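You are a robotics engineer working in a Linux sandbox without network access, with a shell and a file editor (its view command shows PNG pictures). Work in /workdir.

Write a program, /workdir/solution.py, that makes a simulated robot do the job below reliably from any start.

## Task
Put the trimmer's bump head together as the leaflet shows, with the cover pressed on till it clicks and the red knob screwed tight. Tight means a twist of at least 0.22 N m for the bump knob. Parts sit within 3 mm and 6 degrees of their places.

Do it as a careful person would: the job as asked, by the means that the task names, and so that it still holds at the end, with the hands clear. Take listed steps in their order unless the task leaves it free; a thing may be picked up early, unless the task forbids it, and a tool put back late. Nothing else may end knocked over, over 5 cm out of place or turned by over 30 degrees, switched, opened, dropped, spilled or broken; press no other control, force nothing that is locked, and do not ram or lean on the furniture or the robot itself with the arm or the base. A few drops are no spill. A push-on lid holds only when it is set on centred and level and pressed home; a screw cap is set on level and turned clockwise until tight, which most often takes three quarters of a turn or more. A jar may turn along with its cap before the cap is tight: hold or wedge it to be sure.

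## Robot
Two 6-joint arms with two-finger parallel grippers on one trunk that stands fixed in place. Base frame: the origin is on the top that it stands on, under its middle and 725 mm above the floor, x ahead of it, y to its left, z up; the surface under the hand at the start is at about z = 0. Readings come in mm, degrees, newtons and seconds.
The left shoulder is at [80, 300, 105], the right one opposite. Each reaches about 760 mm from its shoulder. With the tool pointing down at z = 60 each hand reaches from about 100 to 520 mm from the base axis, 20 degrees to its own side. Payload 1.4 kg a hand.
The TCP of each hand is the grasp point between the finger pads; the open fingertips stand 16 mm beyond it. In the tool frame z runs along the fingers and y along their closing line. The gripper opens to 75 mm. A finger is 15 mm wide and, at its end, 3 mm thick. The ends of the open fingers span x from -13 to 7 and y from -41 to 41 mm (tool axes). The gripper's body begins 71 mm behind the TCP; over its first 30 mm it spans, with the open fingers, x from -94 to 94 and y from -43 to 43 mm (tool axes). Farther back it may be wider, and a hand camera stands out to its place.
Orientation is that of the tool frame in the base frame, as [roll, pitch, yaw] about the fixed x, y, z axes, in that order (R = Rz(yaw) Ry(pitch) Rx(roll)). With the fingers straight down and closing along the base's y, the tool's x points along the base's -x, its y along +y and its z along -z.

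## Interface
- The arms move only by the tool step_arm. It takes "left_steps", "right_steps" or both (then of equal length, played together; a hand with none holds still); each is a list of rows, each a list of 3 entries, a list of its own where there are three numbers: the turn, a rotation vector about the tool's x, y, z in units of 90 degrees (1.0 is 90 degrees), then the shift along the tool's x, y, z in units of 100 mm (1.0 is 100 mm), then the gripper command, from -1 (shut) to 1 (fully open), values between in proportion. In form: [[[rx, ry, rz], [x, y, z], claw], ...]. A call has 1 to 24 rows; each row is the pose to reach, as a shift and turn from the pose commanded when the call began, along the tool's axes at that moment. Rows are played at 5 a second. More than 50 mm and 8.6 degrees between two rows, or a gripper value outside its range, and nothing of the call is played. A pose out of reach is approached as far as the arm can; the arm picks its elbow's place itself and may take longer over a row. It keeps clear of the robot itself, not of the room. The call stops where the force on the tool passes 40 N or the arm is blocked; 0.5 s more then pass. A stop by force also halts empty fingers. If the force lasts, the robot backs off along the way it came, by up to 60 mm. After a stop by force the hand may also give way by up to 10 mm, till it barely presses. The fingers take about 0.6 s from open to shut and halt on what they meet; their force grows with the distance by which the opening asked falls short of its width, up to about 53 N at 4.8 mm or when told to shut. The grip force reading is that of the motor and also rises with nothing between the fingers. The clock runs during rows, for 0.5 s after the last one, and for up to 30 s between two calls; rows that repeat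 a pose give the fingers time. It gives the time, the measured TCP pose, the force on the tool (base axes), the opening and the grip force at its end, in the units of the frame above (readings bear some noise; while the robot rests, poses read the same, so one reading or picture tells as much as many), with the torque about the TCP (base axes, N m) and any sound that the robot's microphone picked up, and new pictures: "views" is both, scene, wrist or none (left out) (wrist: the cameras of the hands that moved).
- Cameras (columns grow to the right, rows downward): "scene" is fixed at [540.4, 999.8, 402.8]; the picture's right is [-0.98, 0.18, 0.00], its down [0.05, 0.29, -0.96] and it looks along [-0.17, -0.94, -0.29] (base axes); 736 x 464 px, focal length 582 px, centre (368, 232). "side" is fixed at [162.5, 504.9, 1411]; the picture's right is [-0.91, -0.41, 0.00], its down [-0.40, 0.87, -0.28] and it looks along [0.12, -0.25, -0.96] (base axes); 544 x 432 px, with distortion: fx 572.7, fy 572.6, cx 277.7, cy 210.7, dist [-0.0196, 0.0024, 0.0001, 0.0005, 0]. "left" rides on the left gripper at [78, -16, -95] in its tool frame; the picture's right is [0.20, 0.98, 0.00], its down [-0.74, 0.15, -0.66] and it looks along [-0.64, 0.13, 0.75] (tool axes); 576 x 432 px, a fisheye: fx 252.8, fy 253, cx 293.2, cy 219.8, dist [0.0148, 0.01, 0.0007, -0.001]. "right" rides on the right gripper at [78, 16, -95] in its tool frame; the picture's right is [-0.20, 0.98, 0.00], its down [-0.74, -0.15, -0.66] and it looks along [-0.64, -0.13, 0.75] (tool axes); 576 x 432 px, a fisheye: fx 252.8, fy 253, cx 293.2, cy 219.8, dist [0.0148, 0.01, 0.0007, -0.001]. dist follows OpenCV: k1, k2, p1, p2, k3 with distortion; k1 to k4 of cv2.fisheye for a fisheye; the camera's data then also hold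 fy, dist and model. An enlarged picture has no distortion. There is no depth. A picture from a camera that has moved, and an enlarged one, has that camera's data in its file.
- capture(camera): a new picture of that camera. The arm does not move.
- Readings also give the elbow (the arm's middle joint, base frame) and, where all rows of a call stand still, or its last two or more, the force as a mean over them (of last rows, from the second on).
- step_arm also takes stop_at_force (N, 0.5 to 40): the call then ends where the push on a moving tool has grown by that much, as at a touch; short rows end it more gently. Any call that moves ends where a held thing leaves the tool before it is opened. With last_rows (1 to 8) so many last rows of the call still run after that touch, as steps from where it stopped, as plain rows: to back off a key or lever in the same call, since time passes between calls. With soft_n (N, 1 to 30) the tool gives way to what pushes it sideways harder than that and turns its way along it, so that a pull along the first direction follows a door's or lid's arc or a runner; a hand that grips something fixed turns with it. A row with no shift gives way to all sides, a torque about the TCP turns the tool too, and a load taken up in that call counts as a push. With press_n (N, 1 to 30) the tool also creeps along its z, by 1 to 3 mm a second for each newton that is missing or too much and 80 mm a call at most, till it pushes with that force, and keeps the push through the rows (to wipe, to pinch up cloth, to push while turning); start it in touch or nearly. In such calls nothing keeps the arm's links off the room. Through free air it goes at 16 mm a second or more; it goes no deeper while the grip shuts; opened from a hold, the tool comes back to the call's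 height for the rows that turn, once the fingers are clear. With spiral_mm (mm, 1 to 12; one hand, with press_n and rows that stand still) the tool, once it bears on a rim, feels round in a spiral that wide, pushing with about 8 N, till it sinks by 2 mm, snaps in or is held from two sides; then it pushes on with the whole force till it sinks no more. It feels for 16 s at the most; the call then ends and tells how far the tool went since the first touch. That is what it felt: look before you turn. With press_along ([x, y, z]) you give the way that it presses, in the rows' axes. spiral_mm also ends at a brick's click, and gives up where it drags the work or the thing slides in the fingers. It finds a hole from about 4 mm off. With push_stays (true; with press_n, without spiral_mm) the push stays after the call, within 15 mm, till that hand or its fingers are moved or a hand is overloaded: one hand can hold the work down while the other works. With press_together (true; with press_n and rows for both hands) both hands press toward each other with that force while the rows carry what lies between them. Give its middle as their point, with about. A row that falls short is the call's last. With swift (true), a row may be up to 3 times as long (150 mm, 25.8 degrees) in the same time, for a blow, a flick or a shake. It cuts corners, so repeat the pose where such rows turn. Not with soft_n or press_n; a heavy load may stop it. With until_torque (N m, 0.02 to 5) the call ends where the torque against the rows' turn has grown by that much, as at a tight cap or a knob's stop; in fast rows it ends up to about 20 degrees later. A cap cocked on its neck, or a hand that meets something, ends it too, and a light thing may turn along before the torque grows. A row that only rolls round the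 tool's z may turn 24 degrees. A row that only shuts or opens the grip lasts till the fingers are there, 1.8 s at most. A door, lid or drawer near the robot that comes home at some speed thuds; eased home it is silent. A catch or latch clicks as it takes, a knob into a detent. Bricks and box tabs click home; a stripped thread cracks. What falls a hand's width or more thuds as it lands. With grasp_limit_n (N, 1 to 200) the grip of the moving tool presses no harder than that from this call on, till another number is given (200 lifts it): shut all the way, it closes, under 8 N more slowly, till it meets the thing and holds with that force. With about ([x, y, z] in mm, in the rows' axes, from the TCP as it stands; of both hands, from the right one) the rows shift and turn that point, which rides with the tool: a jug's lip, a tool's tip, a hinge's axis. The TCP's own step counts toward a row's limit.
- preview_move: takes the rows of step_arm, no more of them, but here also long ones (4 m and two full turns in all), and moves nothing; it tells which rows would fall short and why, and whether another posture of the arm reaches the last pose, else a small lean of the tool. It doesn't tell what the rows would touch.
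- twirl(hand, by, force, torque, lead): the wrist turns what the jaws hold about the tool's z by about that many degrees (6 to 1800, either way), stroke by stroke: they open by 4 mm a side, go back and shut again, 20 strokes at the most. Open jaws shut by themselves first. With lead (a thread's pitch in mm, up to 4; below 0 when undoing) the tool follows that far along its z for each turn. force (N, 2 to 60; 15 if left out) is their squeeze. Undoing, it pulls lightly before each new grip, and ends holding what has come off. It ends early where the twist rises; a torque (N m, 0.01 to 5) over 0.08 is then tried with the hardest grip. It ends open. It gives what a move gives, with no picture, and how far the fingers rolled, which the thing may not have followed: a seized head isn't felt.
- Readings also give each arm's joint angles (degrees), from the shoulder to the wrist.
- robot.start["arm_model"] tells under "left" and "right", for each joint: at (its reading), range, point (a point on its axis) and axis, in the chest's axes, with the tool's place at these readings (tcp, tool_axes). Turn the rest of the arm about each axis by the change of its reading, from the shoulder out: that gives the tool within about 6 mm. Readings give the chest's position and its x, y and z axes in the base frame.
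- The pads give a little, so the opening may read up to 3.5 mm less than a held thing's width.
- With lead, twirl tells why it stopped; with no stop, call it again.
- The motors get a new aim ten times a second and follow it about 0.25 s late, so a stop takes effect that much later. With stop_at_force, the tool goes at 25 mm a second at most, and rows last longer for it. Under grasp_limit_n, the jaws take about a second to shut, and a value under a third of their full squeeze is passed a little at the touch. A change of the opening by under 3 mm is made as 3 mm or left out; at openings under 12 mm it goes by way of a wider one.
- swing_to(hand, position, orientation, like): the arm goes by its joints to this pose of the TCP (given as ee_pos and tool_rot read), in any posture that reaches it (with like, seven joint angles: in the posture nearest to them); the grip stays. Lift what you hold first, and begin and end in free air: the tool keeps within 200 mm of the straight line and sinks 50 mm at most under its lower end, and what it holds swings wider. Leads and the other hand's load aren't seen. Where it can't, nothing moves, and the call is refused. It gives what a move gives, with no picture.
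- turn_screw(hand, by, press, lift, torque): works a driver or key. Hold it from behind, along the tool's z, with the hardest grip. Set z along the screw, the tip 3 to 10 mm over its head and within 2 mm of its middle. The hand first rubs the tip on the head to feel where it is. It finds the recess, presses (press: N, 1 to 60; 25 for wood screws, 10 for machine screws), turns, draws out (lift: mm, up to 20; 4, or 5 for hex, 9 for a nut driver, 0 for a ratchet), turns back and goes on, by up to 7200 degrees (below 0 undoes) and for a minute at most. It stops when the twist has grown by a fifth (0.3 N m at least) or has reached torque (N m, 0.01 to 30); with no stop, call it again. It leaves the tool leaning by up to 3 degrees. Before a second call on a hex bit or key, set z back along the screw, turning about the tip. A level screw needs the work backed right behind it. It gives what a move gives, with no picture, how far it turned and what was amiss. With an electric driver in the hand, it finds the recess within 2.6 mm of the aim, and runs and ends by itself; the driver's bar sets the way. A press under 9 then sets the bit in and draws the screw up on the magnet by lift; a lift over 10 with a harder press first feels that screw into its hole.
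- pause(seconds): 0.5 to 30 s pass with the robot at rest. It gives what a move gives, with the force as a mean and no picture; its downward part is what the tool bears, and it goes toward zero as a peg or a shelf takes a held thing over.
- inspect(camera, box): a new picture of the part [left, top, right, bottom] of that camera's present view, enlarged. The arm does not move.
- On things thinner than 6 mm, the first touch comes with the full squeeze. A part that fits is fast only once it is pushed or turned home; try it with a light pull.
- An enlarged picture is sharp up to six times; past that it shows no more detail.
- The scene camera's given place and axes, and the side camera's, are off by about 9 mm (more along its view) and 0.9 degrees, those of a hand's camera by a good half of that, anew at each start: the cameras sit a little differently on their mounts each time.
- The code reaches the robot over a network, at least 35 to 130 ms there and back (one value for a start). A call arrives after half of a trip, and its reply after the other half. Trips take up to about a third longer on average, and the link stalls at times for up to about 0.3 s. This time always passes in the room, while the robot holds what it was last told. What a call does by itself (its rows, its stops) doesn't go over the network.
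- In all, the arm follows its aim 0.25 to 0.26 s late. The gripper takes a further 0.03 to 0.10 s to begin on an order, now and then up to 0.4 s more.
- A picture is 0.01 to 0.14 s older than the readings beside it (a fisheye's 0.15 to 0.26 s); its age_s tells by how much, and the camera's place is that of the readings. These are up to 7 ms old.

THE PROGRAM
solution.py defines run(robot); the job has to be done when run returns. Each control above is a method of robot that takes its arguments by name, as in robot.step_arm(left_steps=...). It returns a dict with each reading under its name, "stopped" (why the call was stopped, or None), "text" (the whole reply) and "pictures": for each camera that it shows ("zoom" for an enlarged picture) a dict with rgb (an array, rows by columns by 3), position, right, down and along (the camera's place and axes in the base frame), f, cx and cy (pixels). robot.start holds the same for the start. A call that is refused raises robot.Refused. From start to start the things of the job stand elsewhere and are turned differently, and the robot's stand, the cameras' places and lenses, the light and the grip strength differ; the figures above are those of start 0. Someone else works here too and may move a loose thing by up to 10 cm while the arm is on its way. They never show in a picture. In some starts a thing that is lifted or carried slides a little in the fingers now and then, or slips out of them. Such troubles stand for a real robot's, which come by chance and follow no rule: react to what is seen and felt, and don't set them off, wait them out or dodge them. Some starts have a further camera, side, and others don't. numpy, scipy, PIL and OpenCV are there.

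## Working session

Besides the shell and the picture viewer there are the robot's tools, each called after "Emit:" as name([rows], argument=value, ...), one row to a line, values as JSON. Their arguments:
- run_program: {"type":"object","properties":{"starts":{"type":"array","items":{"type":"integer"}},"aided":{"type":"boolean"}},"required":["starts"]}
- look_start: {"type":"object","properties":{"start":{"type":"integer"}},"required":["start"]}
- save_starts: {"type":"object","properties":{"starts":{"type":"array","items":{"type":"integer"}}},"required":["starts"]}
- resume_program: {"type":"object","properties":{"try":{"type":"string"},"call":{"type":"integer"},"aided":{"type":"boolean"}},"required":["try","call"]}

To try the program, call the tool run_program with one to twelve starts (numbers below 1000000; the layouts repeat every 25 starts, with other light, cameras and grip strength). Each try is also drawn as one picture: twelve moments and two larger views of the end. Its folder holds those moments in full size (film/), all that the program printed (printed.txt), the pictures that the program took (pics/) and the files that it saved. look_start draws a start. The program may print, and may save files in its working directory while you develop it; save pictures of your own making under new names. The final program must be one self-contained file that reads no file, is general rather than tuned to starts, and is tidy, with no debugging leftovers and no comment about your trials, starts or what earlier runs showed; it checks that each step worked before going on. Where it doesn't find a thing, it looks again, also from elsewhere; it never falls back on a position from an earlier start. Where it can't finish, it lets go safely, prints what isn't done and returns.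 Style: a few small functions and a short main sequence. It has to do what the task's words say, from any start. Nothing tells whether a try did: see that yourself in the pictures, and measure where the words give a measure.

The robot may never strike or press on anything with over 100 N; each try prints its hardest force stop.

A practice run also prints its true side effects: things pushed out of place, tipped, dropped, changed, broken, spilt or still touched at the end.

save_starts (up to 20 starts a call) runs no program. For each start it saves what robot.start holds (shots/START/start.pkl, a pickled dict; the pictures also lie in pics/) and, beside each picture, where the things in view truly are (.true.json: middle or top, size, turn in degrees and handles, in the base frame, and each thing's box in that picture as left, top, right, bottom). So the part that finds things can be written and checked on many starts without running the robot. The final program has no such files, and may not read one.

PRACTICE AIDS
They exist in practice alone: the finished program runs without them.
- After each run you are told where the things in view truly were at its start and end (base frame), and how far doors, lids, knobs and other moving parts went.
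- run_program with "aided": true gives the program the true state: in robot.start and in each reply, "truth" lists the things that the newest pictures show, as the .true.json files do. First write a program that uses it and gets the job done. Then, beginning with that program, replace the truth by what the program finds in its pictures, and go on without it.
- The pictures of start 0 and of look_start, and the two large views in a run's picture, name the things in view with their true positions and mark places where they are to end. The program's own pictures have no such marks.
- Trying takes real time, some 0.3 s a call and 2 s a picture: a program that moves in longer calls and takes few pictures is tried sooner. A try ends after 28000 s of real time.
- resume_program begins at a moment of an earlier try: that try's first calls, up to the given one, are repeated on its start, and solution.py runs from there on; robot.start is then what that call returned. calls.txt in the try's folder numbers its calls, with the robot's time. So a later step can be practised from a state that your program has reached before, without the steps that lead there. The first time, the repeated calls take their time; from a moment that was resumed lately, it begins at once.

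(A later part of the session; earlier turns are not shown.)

```bash
cd /workdir && ls && wc -l src/*.py && cat src/a_geo.py src/b_shapes.py
```

```text
__pycache__
build.py
core.py
dbg.py
dev.py
kin.py
mdl.py
mon.py
mot.py
pics
runs
shots
solution.py
src
start0
t1.py
t10.py
t11.py
t12.py
t13.py
t14.py
t15.py
t16.py
t17.py
t18.py
t19.py
t2.py
t20.py
t21.py
t22.py
t23.py
t24.py
t25.py
t26.py
t27.py
t3.py
t4.py
t5.py
t6.py
t7.py
t8.py
t9.py
tmp
tools_m.py
vis.py
   68 src/a_geo.py
  197 src/b_shapes.py
  196 src/c_vision.py
  177 src/d_arm.py
  163 src/e_scene.py
   95 src/f_find.py
  137 src/g_plan.py
   70 src/h_hand.py
  227 src/i_fit.py
   67 src/j_main.py
 1397 total
"""Assembles the trimmer's bump head: eyelets, spring, spool, cover and knob. Lengths in mm, angles in radians."""
from dataclasses import dataclass

import cv2
import numpy as np
from scipy.optimize import least_squares
from scipy.spatial.transform import Rotation


class Failed(Exception):
    """A step did not work out."""


# ------------------------------------------------------------------ poses

def turn(vector):
    return cv2.Rodrigues(np.array(vector, float))[0]


def rotvec(matrix):
    return Rotation.from_matrix(matrix[:3, :3]).as_rotvec()


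def frame(place=(0, 0, 0), axes=np.eye(3)):
    pose = np.eye(4)
    pose[:3, :3], pose[:3, 3] = axes, place
    return pose


def upright(x, y, z, yaw=0.0):
    return frame((x, y, z), turn((0, 0, yaw)))


def pointing(place, heading, tilt=0.0, roll=0.0):
    """A tool pose: fingers down, leaning by tilt toward heading, then rolled about the fingers."""
    return frame(place, turn((0, 0, heading)) @ turn((0, -tilt, 0)) @ turn((0, 0, roll)) @ np.diag([-1, 1, -1]))


def inv(pose):
    return frame(-pose[:3, :3].T @ pose[:3, 3], pose[:3, :3].T)


def carry(pose, points):
    return np.asarray(points, float) @ pose[:3, :3].T + pose[:3, 3]


def raised(pose, height):
    return frame((0, 0, height)) @ pose


def nudged(pose, delta):
    """The pose shifted and turned about its own origin, along the base axes."""
    return frame(pose[:3, 3] + delta[:3], turn(delta[3:]) @ pose[:3, :3])


def gap(start, goal):
    """The nudge that takes start to goal."""
    return np.r_[goal[:3, 3] - start[:3, 3], rotvec(goal[:3, :3] @ start[:3, :3].T)]


def yaw_of(pose):
    return np.arctan2(-pose[0, 1], pose[1, 1])


def wrap(angle, period=2 * np.pi):
    return (angle + period / 2) % period - period / 2


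# ------------------------------------------------------------------ shapes

def line(a, b, n):
    """Samples of a straight edge: rows of point and direction."""
    a, b = np.array(a, float), np.array(b, float)
    points = a + np.outer((np.arange(n) + 1) / (n + 1), b - a)
    return np.c_[points, np.tile((b - a) / np.linalg.norm(b - a), (n, 1))]


def ring(radius, z, n, x=0.0, y=0.0):
    angle = (np.arange(n) + 0.5) * 2 * np.pi / n
    c, s = np.cos(angle), np.sin(angle)
    return np.c_[x + radius * c, y + radius * s, np.full(n, z), -s, c, np.zeros(n)]


def quartered(*edges):
    """The edges and their mirror images in x and in y."""
    return np.vstack([np.vstack(edges) * (sx, sy, 1, sx, sy, 1) for sx in (1, -1) for sy in (1, -1)])


def oblong(half_x, half_y, z, n):
    return quartered(line((half_x, 0, z), (half_x, half_y, z), n), line((0, half_y, z), (half_x, half_y, z), n))


def tube(p, radius, low, high, bore=-np.inf):
    """How far the points are from an upright cylinder or tube; below 0 inside."""
    r, z = np.hypot(p[..., 0], p[..., 1]), p[..., 2]
    return np.maximum(np.maximum(bore - r, r - radius), np.maximum(low - z, z - high))


def block(p, half_x, half_y, low, high):
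    sideways = np.maximum(abs(p[..., 0]) - half_x, abs(p[..., 1]) - half_y)
    return np.maximum(sideways, np.maximum(low - p[..., 2], p[..., 2] - high))


def union(*distances):
    return np.minimum.reduce(distances)


def rod(radius, axis):
    """Samples of a round edge or flank: rows of point on its axis, direction and radius."""
    return np.c_[axis, np.full(len(axis), radius)]


def flank(radius, low, high, n):
    return rod(radius, line((0, 0, low), (0, 0, high), n))


class Shape:
    """Sharp edges, rods and a distance function, in a thing's own frame."""

    def __init__(self, edges, rods, distance):
        self.edges, self.rods = np.vstack([np.zeros((0, 6)), *edges]), np.vstack([np.zeros((0, 7)), *rods])
        self.distance = distance
        self.middle = np.vstack([self.edges[:, :3], self.rods[:, :3]]).mean(axis=0)

    def outline(self, eye):
        """The edges and the rods' silhouettes as seen from eye."""
        points, along, radius = np.hsplit(self.rods, [3, 6])
        across = np.cross(along, eye - points)
        reach = np.linalg.norm(across, axis=1, keepdims=True) + 1e-9
        lean = np.minimum(radius / reach, 1)
        sides = [np.c_[points + radius / reach * (np.cross(across, along) * lean + sign * across * np.sqrt(1 - lean ** 2)), along]
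                 for sign in (1, -1)]
        return np.vstack([self.edges, *sides])


def housing_shape():
    rim = np.vstack([ring(42.9, 82, 96), ring(38.95, 82, 96)])
    slot = [line((x, 5.77, 66), (x, 5.77, 82), 6) for x in (38.52, 42.51)]
    slot += [line((x, 5.77, 66), (x + 0.4, 0, 66), 2) for x in (38.52, 42.51)] + [line((38.52, 5.77, 82), (42.51, 5.77, 82), 3)]
    edges = [rim[abs(rim[:, 1]) > 7.5], ring(42.9, 46.2, 48), ring(2.85, 118.3, 12), oblong(5.1, 5.1, 95, 2),
             oblong(75, 65, 14.6, 8), oblong(75, 65, 2, 4),
             quartered(*slot, ring(4, 16.6, 8, 63, 53), line((5.1, 5.1, 71), (5.1, 5.1, 95), 8))]

    def distance(p):
        wall = np.maximum(tube(p, 42.8, 46.2, 82, 39.05), -block(p, 99, 5.9, 66, 999))
        return union(wall, tube(p, 42.8, 46.2, 50), block(p, 75, 65, 2, 14.6), tube(p, 25, 0, 46), tube(p, 7.5, 0, 71),
                     block(p, 5.1, 5.1, 0, 95), tube(p, 4, 0, 117.8))
    return Shape(edges, [flank(42.9, 46.2, 82, 8), flank(4.14, 98, 117, 6)], distance)


def leaflet_shape():
    edges = [line((u, 0, 0), (u, 320, 0), 14) for u in (-210, 210)]
    edges += [line((-210, v, 0), (210, v, 0), 20) for v in (0, 147, 285, 320)]
    edges += [line((u, 7, 0), (u, 285, 0), 12) for u in (-101, 0, 101)]
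    edges = np.vstack([*edges, oblong(46.5, 41, 0, 3) + (152.5, 66, 0, 0, 0, 0), ring(30, 0, 12, 152.5, 66)])
    slope = turn((np.radians(55), 0, 0))
    edges = np.c_[edges[:, :3] @ slope.T + (0, -96, 2), edges[:, 3:] @ slope.T]
    return Shape([edges], [], lambda p: np.maximum(block(p, 210, 97, 0, 265), (p - (0, -96, 2)) @ slope[:, 2] + 1))


def eyelet_shape():
    hole = ring(2.76, 0, 12)[:, [2, 0, 1, 5, 3, 4]] + (5.86, 0, 8, 0, 0, 0)
    core = quartered(*(line((0, 4.95, z), (3.05, 4.95, z), 3) for z in (0.5, 15.5)))
    flange = [line((x, 0, z), (x, 8.43, z), 5) for x in (3.44, 5.27) for z in (0.81, 15.19)]
    flange += [line((x, 8.43, 0.81), (x, 8.43, 15.19), 8) for x in (3.44, 5.27)]
    flange += [line((2.85, 8.43, z), (5.85, 8.43, z), 2) for z in (0.81, 15.19)]

    def distance(p):
        outside = abs(abs(p - (0, 0, 8)) - (4.355, 0, 0)) - (0.915, 8.43, 7.19)
        return union(np.linalg.norm(np.maximum(outside, 0), axis=-1) - 0.34, block(p, 4, 4.85, 0.6, 15.4))
    return Shape([core, hole, hole * (-1, 1, 1, -1, 1, 1)], [rod(0.39, quartered(*flange))], distance)


def spring_shape():
    wire = [rod(1.05, ring(10.33, z, 40)) for z in (1.92, 22.08)]
    return Shape([], [*wire, flank(11.08, 2, 22, 8)], lambda p: tube(p, 10.6, 1.5, 22.5, 9.9))


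def spool_shape():
    edges = [ring(31.85, 3.56, 48), ring(31.85, 22.88, 48), ring(14.86, 22.88, 16), ring(14.86, 47, 32), oblong(5.37, 5.37, 47, 3)]
    return Shape(edges, [flank(14.86, 22.88, 47, 6)], lambda p: union(tube(p, 31.4, 3.8, 22.6), tube(p, 14.6, 0, 46.7)))


def cover_shape():
    edges = [ring(49.6, 1.1, 64), ring(49.3, 7.9, 64), ring(24.65, 7.9, 20), ring(24.65, 22, 40), ring(16.1, 22, 32)]
    return Shape(edges, [flank(24.65, 7.9, 22, 3)], lambda p: union(tube(p, 49, 1.4, 7.6, 16.3), tube(p, 24.35, 1.4, 21.7, 16.3)))


def knob_shape():
    return Shape([ring(21.57, 0.5, 48), ring(21.22, 17, 48)], [flank(21.57, 0.5, 17, 8)],
                 lambda p: np.maximum(tube(p, 20.9, 0.8, 26), np.linalg.norm(p + (0, 0, 3), axis=-1) - 28.6))


def finger_shape(opening):
    """The edges of the fingers that their camera sees, and the hand as a solid."""
    edges = np.vstack([line((6.8, 3.12, 15.4), (7.0, 7.82, -11.6), 14), line((7.0, 7.82, -11.6), (7.15, 15.67, -30.6), 12),
                       line((2.5, 0, 15), (-4.65, 0, 15), 8), line((-4.65, 0, 15), (-37.3, 0.86, -22.6), 16),
                       line((6.8, 0.3, 16.2), (6.8, 2.8, 16.2), 3)]) + (0, opening / 2, 0, 0, 0, 0)

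    def distance(p):
        x, y, up = p[..., 0], abs(p[..., 1]) - opening / 2, 16 - p[..., 2]
        finger = np.maximum.reduce([-y, y - 3 - np.maximum(0.175 * up, 0.415 * up - 6.6), x - 7, -4.5 - 0.87 * up - x, -up, up - 72])
        return union(finger - 0.7, block(p + (41, 0, 0), 54, opening / 2 + 32, -89, -52))
    return Shape([edges, edges * (1, -1, 1, 1, -1, 1)], [], distance)


def hand_balls(opening):
    """Balls (x, y, z, radius) that fill the fingers and, with room to spare, the gripper and its camera."""
    balls = [(x, opening / 2 + r, 16 - up, r)
             for up, r in ((1.6, 1.6), (7, 2.2), (14, 2.8), (22, 3.5), (32, 5), (44, 8), (58, 12), (70, 17))
             for x in np.linspace(7 - r, r - 4.7 - 0.87 * up, 4)]
    balls += [(x, y, -87, 23) for x in (-78, -50, -22, 4) for y in (9, 27)]
    balls += [(-44, 0, -120, 42), (-44, 0, -160, 42), (45, 8, -115, 20), (83, 16, -104, 26)]
    return np.vstack([balls, np.array(balls) * (1, -1, 1, 1)])


def closed_shape():
    """The housing with the spool in it and the cover on."""
    cover, lift = cover_shape(), (0, 0, 76.5)
    edges = [HOUSING.edges, cover.edges + (*lift, 0, 0, 0), ring(14.86, 101.3, 32), oblong(5.37, 5.37, 101.3, 3)]
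    return Shape(edges, [HOUSING.rods], lambda p: union(HOUSING.distance(p), cover.distance(p - lift), tube(p, 14.6, 54, 101)))


HOUSING, LEAFLET = housing_shape(), leaflet_shape()
CLOSED = closed_shape()
MAST = Shape([ring(50, 0, 8)], [], lambda p: union(tube(p, 52, 0, 115), tube(p, 30, 0, 999)))
FOOT = Shape([ring(40, 0, 8)], [], lambda p: union(block(p, 36, 102, 0, 14), tube(p, 40, 0, 130)))


@dataclass(eq=False)
class Kind:
    name: str
    shape: Shape
    radius: float
    height: float
    symmetry: int  # how often it looks the same in a full turn
    grips: list  # of (the hand's heading on it, its width there, the fingertips' height, how far short of home they stop)
    entry: float  # the height of its foot where it begins to meet the assembly
    seat: float  # the height of its foot when it is set in
    sinks: float = 0.0  # how much deeper it is then pressed or screwed
    sketch: np.ndarray = None  # a few edges that show from afar


ROUND = 24
EYELET = Kind("eyelet", eyelet_shape(), 10, 16, 2, [(0, 18, 9, 9), (np.pi / 2, 12, 5, 0)], 82, 66)
SPRING = Kind("spring", spring_shape(), 11, 24, ROUND, [(0, 22, 10, 0)], 118.5, 50)
SPOOL = Kind("spool", spool_shape(), 31, 47, 4, [(k * np.pi / 12, 29, 31, 0) for k in range(6)], 118.5, 54.3, 0,
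             np.vstack([ring(31.85, 22, 24), ring(14.86, 47, 12)]))
COVER = Kind("cover", cover_shape(), 49, 22.5, ROUND, [(0, 50, 12, 0)], 118.5, 78, 1.5, np.vstack([ring(49.3, 6, 32), ring(16.1, 22, 12)]))
KNOB = Kind("knob", knob_shape(), 21, 26, ROUND, [(0, 41, 7, 0)], 118.5, 108, 7, ring(21.4, 11, 24))


@dataclass(eq=False)
class Part:
    kind: Kind
    pose: np.ndarray = None  # in the base frame, while it lies somewhere known
    held: np.ndarray = None  # in the tool's frame, while it is in a hand
    width: float = 0.0  # the opening at which it is held
    home: bool = False

    def balls(self):
        """Balls round the held part, in the tool's frame."""
        size = min(self.kind.radius, self.kind.height / 2)
        centres = ring(self.kind.radius - size, size, 8)[:, :3]
        return np.c_[carry(self.held, centres), np.full(8, size)]
```

```bash
cd /workdir && cat src/c_vision.py src/d_arm.py
```

```text
# ------------------------------------------------------------------ fitting shapes to pictures

RAY_STEPS = np.r_[0.05, np.arange(0.6, 12, 0.8), np.arange(12, 130, 2.0)]
DIRECTIONS = np.float32([(np.cos(angle), np.sin(angle)) for angle in np.arange(12) * np.pi / 12])


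class Picture:
    def __init__(self, data, pose=None):
        self.rgb, self.size = data["rgb"], np.array(data["rgb"].shape[1::-1])
        self.focal = np.array([data["f"], data.get("fy", data["f"])])
        self.centre = np.array([data["cx"], data["cy"]]) - 0.5
        self.bend = [*data["dist"][::-1], 1] if data.get("model") == "fisheye" else None
        axes = Rotation.from_matrix(np.array([data["right"], data["down"], data["along"]]).T).as_matrix()
        self.pose = frame(data["position"], axes) if pose is None else pose
        self.cache = {}

    def project(self, points):
        c = (np.asarray(points, float) - self.pose[:3, 3]) @ self.pose[:3, :3]
        r = np.hypot(c[..., 0], c[..., 1]) + 1e-9
        if self.bend:
            angle = np.arctan2(r, c[..., 2])
            bent = angle * np.polyval(self.bend, np.minimum(angle, 1.5) ** 2)
        else:
            bent = r / np.maximum(c[..., 2], 1e-3)
        return c[..., :2] * (bent / r)[..., None] * self.focal + self.centre

    def covers(self, pixels, margin=3):
        inside = np.all((pixels >= margin) & (pixels < self.size - 1 - margin), axis=-1)
        return inside & (np.linalg.norm(pixels - self.centre, axis=-1) < 1.1 * self.focal[0] - margin)

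    def scale(self, point):
        """Pixels per mm at this point."""
        pixels = self.project(point + np.vstack([np.zeros(3), self.pose[:3, :2].T]))
        return np.sqrt(np.prod(np.linalg.norm(pixels[1:] - pixels[0], axis=1)))

    def slopes(self, blur):
        """The colour gradient, relative to the brightness nearby."""
        blur = round(max(blur, 0.7) * 4) / 4
        if blur not in self.cache:
            smooth = cv2.GaussianBlur(np.log(self.rgb.astype(np.float32) + 25), (0, 0), blur)
            self.cache[blur] = [cv2.Sobel(smooth, cv2.CV_32F, *d, scale=blur / 8) for d in ((1, 0), (0, 1))]
        return self.cache[blur]


def sample(image, pixels):
    pixels = np.asarray(pixels, np.float32)
    return cv2.remap(image, pixels[..., 0], pixels[..., 1], cv2.INTER_LINEAR, borderMode=cv2.BORDER_REPLICATE)


def hidden(points, eye, solids, steps=RAY_STEPS):
    """Which points lie behind one of the solids, each a (shape, pose)."""
    towards = eye - points
    rays = points[:, None] + steps[:, None] * (towards / np.linalg.norm(towards, axis=1)[:, None])[:, None]
    result = np.zeros(len(points), bool)
    for shape, pose in solids:
        result |= (shape.distance(carry(inv(pose), rays)) < 0).any(axis=1)
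    return result


def visible_edges(picture, shape, pose, others):
    eye = picture.pose[:3, 3]
    edges = shape.outline(carry(inv(pose), eye))
    edges = edges[picture.covers(picture.project(carry(pose, edges[:, :3])))]
    return edges[~hidden(carry(pose, edges[:, :3]), eye, others)]


def drawn(picture, edges, pose):
    """Pixels and unit normals of edge samples."""
    pixels = picture.project(carry(pose, edges[:, :3]))
    along = picture.project(carry(pose, edges[:, :3] + 0.1 * edges[:, 3:])) - pixels
    along /= np.linalg.norm(along, axis=1)[:, None] + 1e-9
    return pixels, along[:, ::-1] * (1, -1)


def direction_index(normals):
    return np.round(np.arctan2(normals[..., 1], normals[..., 0]) * 12 / np.pi).astype(int) % 12


def edge_strength(gx, gy, normals):
    """0 to 1: how clearly an edge with this normal runs through a place."""
    across = np.linalg.norm(gx * normals[..., :1] + gy * normals[..., 1:], axis=-1)
    along = np.linalg.norm(gy * normals[..., :1] - gx * normals[..., 1:], axis=-1)
    net = np.maximum(across - 1.5 * along, 0)
    return net / (net + 0.05)


def nearest_edges(picture, pixels, normals, reach):
    """For each sample the offset along its normal to the likeliest edge, and that edge's strength."""
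    steps = np.linspace(-2 * reach, 2 * reach, 2 * int(min(4 * reach, 20)) + 1)
    path = pixels[:, None] + steps[:, None] * normals[:, None]
    tangent = normals[:, None, ::-1] * (1, -1)
    gx, gy = (sum(sample(g, path + k * tangent) for k in (-1.5, 0, 1.5)) / 3 for g in picture.slopes(min(reach / 3, 2.5)))
    strength = edge_strength(gx, gy, normals[:, None])
    left, mid, right = strength[:, :-2], strength[:, 1:-1], strength[:, 2:]
    merit = mid * ((mid >= left) & (mid > right)) * np.exp(-0.5 * (steps[1:-1] / reach) ** 2)
    pick = np.arange(len(pixels)), merit.argmax(axis=1)
    fraction = 0.5 * (right - left)[pick] / np.maximum((2 * mid - left - right)[pick], 1e-9)
    offsets = steps[1:-1][pick[1]] + np.clip(fraction, -0.5, 0.5) * (steps[1] - steps[0])
    return offsets, mid[pick] * (merit[pick] > 0)


@dataclass
class Fit:
    score: float
    pose: np.ndarray
    information: np.ndarray


def refine(picture, shape, pose, spread, others, reach=2.0, prior=None):
    """Pulls the shape's edges onto the picture's from up to reach mm. spread: how far the prior pose is trusted."""
    prior = pose if prior is None else prior
    stiffness = np.diag(1 / np.square(spread))
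    scale = picture.scale(carry(pose, shape.middle))
    for pixel_reach in np.geomspace(max(reach * scale, 1), max(0.25 * scale, 1), 5):
        edges = visible_edges(picture, shape, pose, [(shape, pose), *others] if others is not None else [])
        if len(edges) < 15:
            return Fit(0.0, pose, np.zeros((6, 6)))
        for _ in range(3):
            pixels, normals = drawn(picture, edges, pose)
            offsets, strength = nearest_edges(picture, pixels, normals, pixel_reach)
            rates = np.array([((picture.project(carry(nudged(pose, d), edges[:, :3])) - pixels) * normals).sum(1) * 1e3
                              for d in np.eye(6) * 1e-3]).T
            step, noise = np.zeros(6), max(pixel_reach, 0.3 * scale)
            for _ in range(4):
                agreement = strength / (1 + ((offsets - rates @ step) / (0.7 * pixel_reach)) ** 2) ** 2
                information = rates.T @ (rates * agreement[:, None]) / noise ** 2
                pull = rates.T @ (agreement * offsets) / noise ** 2 + stiffness @ gap(pose, prior)
                step = np.linalg.solve(information + stiffness, pull)
            pose = nudged(pose, step)
    return Fit(agreement.mean(), pose, information)


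def slid(picture, shape, pose, shift):
    """The pose moved in its level so that its image moves by shift."""
    point = carry(pose, shape.middle)
    goal, move = picture.project(point) + shift, np.zeros(6)
    for _ in range(4):
        here, *beside = picture.project(point + move[:3] + [(0, 0, 0), (1, 0, 0), (0, 1, 0)])
        move[:2] += np.linalg.lstsq((beside - here).T, goal - here, rcond=None)[0]
    return nudged(pose, move)


def search(picture, shape, poses, span, others, grain):
    """Slides the outline of each pose over the picture by up to span mm; the poses found, best first."""
    scale = picture.scale(carry(poses[0], shape.middle))
    stride = max(1, round(grain * scale))
    gx, gy = (g[::stride, ::stride] for g in picture.slopes(0.6 * stride))
    pad = int(span * scale / stride) + 1
    layers = [np.pad(cv2.GaussianBlur(edge_strength(gx, gy, normal), (0, 0), 0.7), pad) for normal in DIRECTIONS]
    found = []
    for pose in poses:
        edges = visible_edges(picture, shape, pose, [(shape, pose), *others] if others is not None else [])
        pixels, normals = drawn(picture, edges, pose)
        cells = (pixels / stride + 0.5).astype(int).clip(0, np.array(gx.shape[1::-1]) - 1)
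        total = np.zeros((2 * pad + 1, 2 * pad + 1), np.float32)
        for (u, v), index in zip(cells, direction_index(normals)):
            total += layers[index][v:v + 2 * pad + 1, u:u + 2 * pad + 1]
        shift = (np.array(np.unravel_index(total.argmax(), total.shape)[::-1]) - pad) * stride
        found.append((total.max() / max(len(edges), 30), slid(picture, shape, pose, shift)))
    return [pose for _, pose in sorted(found, key=lambda entry: -entry[0])]


def locate(picture, shape, guess, span, spread, others, yaws=(0,), heights=(0,), grain=0.8):
    """The best fit of the shape within span mm of the guess."""
    poses = [nudged(guess, np.array([0, 0, z, 0, 0, yaw])) for z in heights for yaw in yaws]
    fits = [refine(picture, shape, pose, spread, others, 2.5 * grain)
            for pose in search(picture, shape, poses, span, others, grain)[:3]]
    return max(fits, key=lambda fit: fit.score)


def sweep(picture, edges, places, slack=1):
    """How well the edges fit the picture, give or take slack pixels, at each place (x, y, yaw) on the table."""
    gx, gy = picture.slopes(0.7)
    window = np.ones((2 * slack + 1,) * 2)
    layers = np.array([cv2.GaussianBlur(cv2.dilate(edge_strength(gx, gy, normal), window), (0, 0), 0.8) for normal in DIRECTIONS])
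    layers -= cv2.GaussianBlur(layers.mean(axis=0), (0, 0), 2 + slack)
    scores = []
    for batch in np.array_split(places, len(places) // 3000 + 1):
        axes = Rotation.from_euler("z", -batch[:, 2:]).as_matrix()
        points = edges[:, :3] @ axes + (batch * (1, 1, 0))[:, None]
        pixels = picture.project(points)
        along = picture.project(points + edges[:, 3:] @ axes) - pixels
        u, v = (pixels + 0.5).astype(int).clip(0, picture.size - 1).transpose(2, 0, 1)
        scores.append((layers[direction_index(along[..., ::-1] * (1, -1)), v, u] * picture.covers(pixels)).mean(axis=1))
    return np.concatenate(scores)


def peaks(places, scores, apart, count):
    """The indices of the best places that lie this far apart."""
    found, scores = [], scores.copy()
    while len(found) < count and np.isfinite(scores).any():
        found.append(scores.argmax())
        scores[np.linalg.norm(places[:, :2] - places[found[-1], :2], axis=1) < apart] = -np.inf
    return found


# ------------------------------------------------------------------ one arm

JOINTS = [0, 1, 3, 4, 5, 6]


class Arm:
    """An arm's kinematics, calibration, moves and camera. Joint angles are as the motors read them."""

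    def __init__(self, robot, side):
        self.robot, self.side = robot, side
        self.inward = -1 if side == "left" else 1
        model, chest = robot.start["arm_model"][side], np.array(robot.start["chest position"])
        self.zero = np.radians(model["at"])[JOINTS]
        self.low, self.high = np.radians(np.array(model["range"])[JOINTS] + (1.5, -1.5)).T
        self.low[2], self.low[4], self.high[4] = np.radians([20, 35, 145])  # elbow bent, wrist untwisted
        self.points = np.array(model["point"])[JOINTS] + chest
        self.axes = np.array(model["axis"])[JOINTS]
        self.axes /= np.linalg.norm(self.axes, axis=1)[:, None]
        self.base = self.points[0] * (1, 1, 0)
        self.tool = frame(model["tcp"] + chest, Rotation.from_matrix(np.array(model["tool_axes"]).T).as_matrix())
        self.error = np.zeros(12)  # six joint offsets, the camera's turn about the TCP, and a shift of the whole
        self.opening = 75.0
        self.load = None  # the part in the fingers
        self.note(robot.start)
        self.aim = self.joints.copy()
        self.lens = robot.start["pictures"][side]
        self.mount = inv(self.hand()) @ Picture(self.lens).pose

    def chain(self, angles):
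        """The tool's pose and each joint's place and direction at these true angles."""
        pose, places, axes = np.eye(4), [], []
        for point, axis, angle in zip(self.points, self.axes, angles - self.zero):
            places.append(pose[:3, :3] @ point + pose[:3, 3])
            axes.append(pose[:3, :3] @ axis)
            swing = turn(axis * angle)
            pose = pose @ frame(point - swing @ point, swing)
        return pose @ self.tool, np.array(places), np.array(axes)

    def hand(self, joints=None):
        return frame(self.error[9:]) @ self.chain((self.joints if joints is None else joints) + self.error[:6])[0]

    def camera(self, joints, error):
        return frame(error[9:]) @ self.chain(joints + error[:6])[0] @ frame(axes=turn(error[6:9])) @ self.mount

    def unlikeliness(self, error):
        """The errors in units of their usual size. They turn the hand by degrees, but hardly shift it."""
        shift = error[9:] + self.chain(self.zero + error[:6])[0][:3, 3] - self.tool[:3, 3]
        return np.r_[error[:3] / 0.012, error[3:6] / 0.05, error[6:9] / 0.008, shift / 3]

    def solve(self, goal, angles, low=-np.inf, high=np.inf):
        """The true angles within the limits that come nearest to the goal, its place before its direction."""
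        weights = np.array([1, 1, 1, 25, 25, 25])
        for _ in range(25):
            pose, places, axes = self.chain(angles)
            miss = gap(pose, goal) * weights
            rates = np.c_[np.cross(axes, pose[:3, 3] - places), axes].T * weights[:, None]
            step = np.linalg.solve(rates.T @ rates + np.eye(6), rates.T @ miss)
            rates *= ~((angles >= high) & (step > 0) | (angles <= low) & (step < 0))
            step = np.linalg.solve(rates.T @ rates + np.eye(6), rates.T @ miss)
            angles = np.clip(angles + step / max(1, 2.5 * abs(step).max()), low, high)
            if abs(step).max() < 2e-4:
                break
        return angles

    def nearest(self, goal, seed=None):
        """The joint angles that bring the hand nearest to this pose."""
        if seed is None:
            offset = goal[:3, 3] - self.base
            bearing = np.arctan2(offset[1], offset[0])
            seed = np.clip([-bearing, 0.4, 1.35, 1.1, np.pi / 2, wrap(bearing - yaw_of(goal))], self.low, self.high)
        error = self.error[:6]
        return self.solve(frame(-self.error[9:]) @ goal, seed + error, self.low + error, self.high + error) - error

    def reach(self, goal, seed=None):
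        """The joint angles for this pose, or None where it is out of reach."""
        joints = self.nearest(goal, seed)
        miss = abs(gap(self.hand(joints), goal))
        return joints if miss[:3].max() < 0.5 and miss[3:].max() < 0.004 else None

    def polar(self, bearing, radius, z, tilt, roll=0):
        """Joint angles for a pose given round the arm's base, in degrees toward the other arm."""
        bearing, tilt, roll = np.radians([bearing * self.inward, tilt, roll * self.inward])
        return self.nearest(pointing(self.base + (radius * np.cos(bearing), radius * np.sin(bearing), z), bearing, tilt, roll))

    def balls(self, joints, opening, load=None):
        """Balls that fill the hand, its load and the forearm, in the base frame."""
        hand, places = self.hand(joints), self.chain(joints)[1]
        balls = hand_balls(opening) if load is None else np.vstack([hand_balls(opening), load])
        forearm = np.vstack([np.linspace(places[2], places[3], 6), places[4]])
        return np.vstack([np.c_[carry(hand, balls[:, :3]), balls[:, 3]], np.c_[forearm, np.full(7, 42)]])

    def note(self, reply):
        self.reply, self.width = reply, reply[self.side + "_width"]
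        axes = Rotation.from_euler("xyz", reply[self.side + "_tool_rot"], degrees=True).as_matrix()
        self.joints = self.solve(frame(reply[self.side + "_ee_pos"], axes), np.radians(reply[self.side + "_joint angles"])[JOINTS])

    def play(self, path, **options):
        """Commands these joint angles, one to a row; False where the robot stopped short."""
        for first in range(0, len(path), 24):
            back = inv(self.chain(self.aim)[0])
            moves = [back @ self.chain(joints)[0] for joints in path[first:first + 24]]
            rows = [[list(rotvec(move) / (np.pi / 2)), list(move[:3, 3] / 100), self.opening / 37.5 - 1] for move in moves]
            self.note(self.robot.step_arm(**{self.side + "_steps": rows}, **options))
            halted = self.reply["stopped"] or any("out of reach" in key for key in self.reply)
            self.aim = self.joints.copy() if halted else path[first:first + 24][-1]
            if self.load and self.width < self.load.width - 5:
                raise Failed(f"the {self.load.kind.name} has slipped out")
            if halted:
                return False
        return True

    def stages(self, start, goal, pace):
        """Joint angles from start to goal that are at most pace mm apart at the hand."""
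        trace = [self.hand(joints) for joints in np.linspace(start, goal, 7)]
        steps = np.array([gap(a, b) for a, b in zip(trace, trace[1:])])
        longest = max(np.linalg.norm(steps[:, :3], axis=1).max() / pace, np.linalg.norm(steps[:, 3:], axis=1).max() / 0.12)
        return list(np.linspace(start, goal, int(6 * longest) + 2)[1:])

    def straight(self, start, delta, pace):
        """Joint angles that nudge the hand from start along a straight line."""
        count = int(max(np.linalg.norm(delta[:3]) / pace, np.linalg.norm(delta[3:]) / 0.1)) + 1
        path, origin = [start], self.hand(start)
        for k in range(count):
            path.append(self.nearest(nudged(origin, delta * (k + 1) / count), path[-1]))
        return path[1:]

    def shift(self, delta, pace=8.0, **options):
        path = self.straight(self.aim, np.r_[delta, np.zeros(6 - len(delta))], pace)
        return self.play(path + path[-1:], **options)

    def glide(self, goal, pace=8.0, **options):
        """Moves straight from where the hand is read to be, which takes up the joints' lag."""
        return self.shift(gap(self.hand(), goal), pace, **options)

    def lag(self):
        """The nudge from where the hand is to where it is told to be. In a touch, the push grows with it."""
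        return gap(self.hand(), self.hand(self.aim))

    def relax(self):
        self.shift(gap(self.hand(self.aim), self.hand()))

    def grip(self, opening):
        self.opening = float(np.clip(opening, 0, 75))
        self.play([self.aim] * 3)

    def view(self, data=None, joints=None):
        """The picture as taken at these joint angles, or from where the camera now is."""
        joints = self.joints.copy() if joints is None else joints
        picture = Picture(data or self.lens, self.camera(joints, self.error))
        picture.joints, picture.hand = joints, (finger_shape(self.width + (2.5 if self.load else 0)), self.hand(joints))
        return picture

    def picture(self):
        return self.view(self.robot.capture(camera=self.side)["pictures"][self.side])

    def sees(self, point, margin=12):
        view = self.view()
        return view.covers(view.project(point), margin)

    def close_up(self, point, radius):
        view = self.view()
        half = min(radius * view.scale(point), 200)
        middle = np.clip(view.project(point), 10, view.size - 10)
        box = np.r_[np.maximum(middle - half, 0), np.minimum(middle + half, view.size)]
        return self.view(self.robot.inspect(camera=self.side, box=[int(v) for v in box])["pictures"]["zoom"])

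    def find_fingers(self):
        """Corrects the camera's place on the hand by where it sees the open fingers; the fit's score."""
        picture = self.close_up(carry(self.hand(), (0, 0, -5)), 60)
        picture.pose = self.mount
        fit = locate(picture, finger_shape(self.width), np.eye(4), 18, [8, 8, 8, 0.004, 0.004, 0.004], None,
                     heights=range(-18, 19, 3))
        if fit.score > 0.3:
            self.mount = inv(fit.pose) @ self.mount
        return fit.score
```

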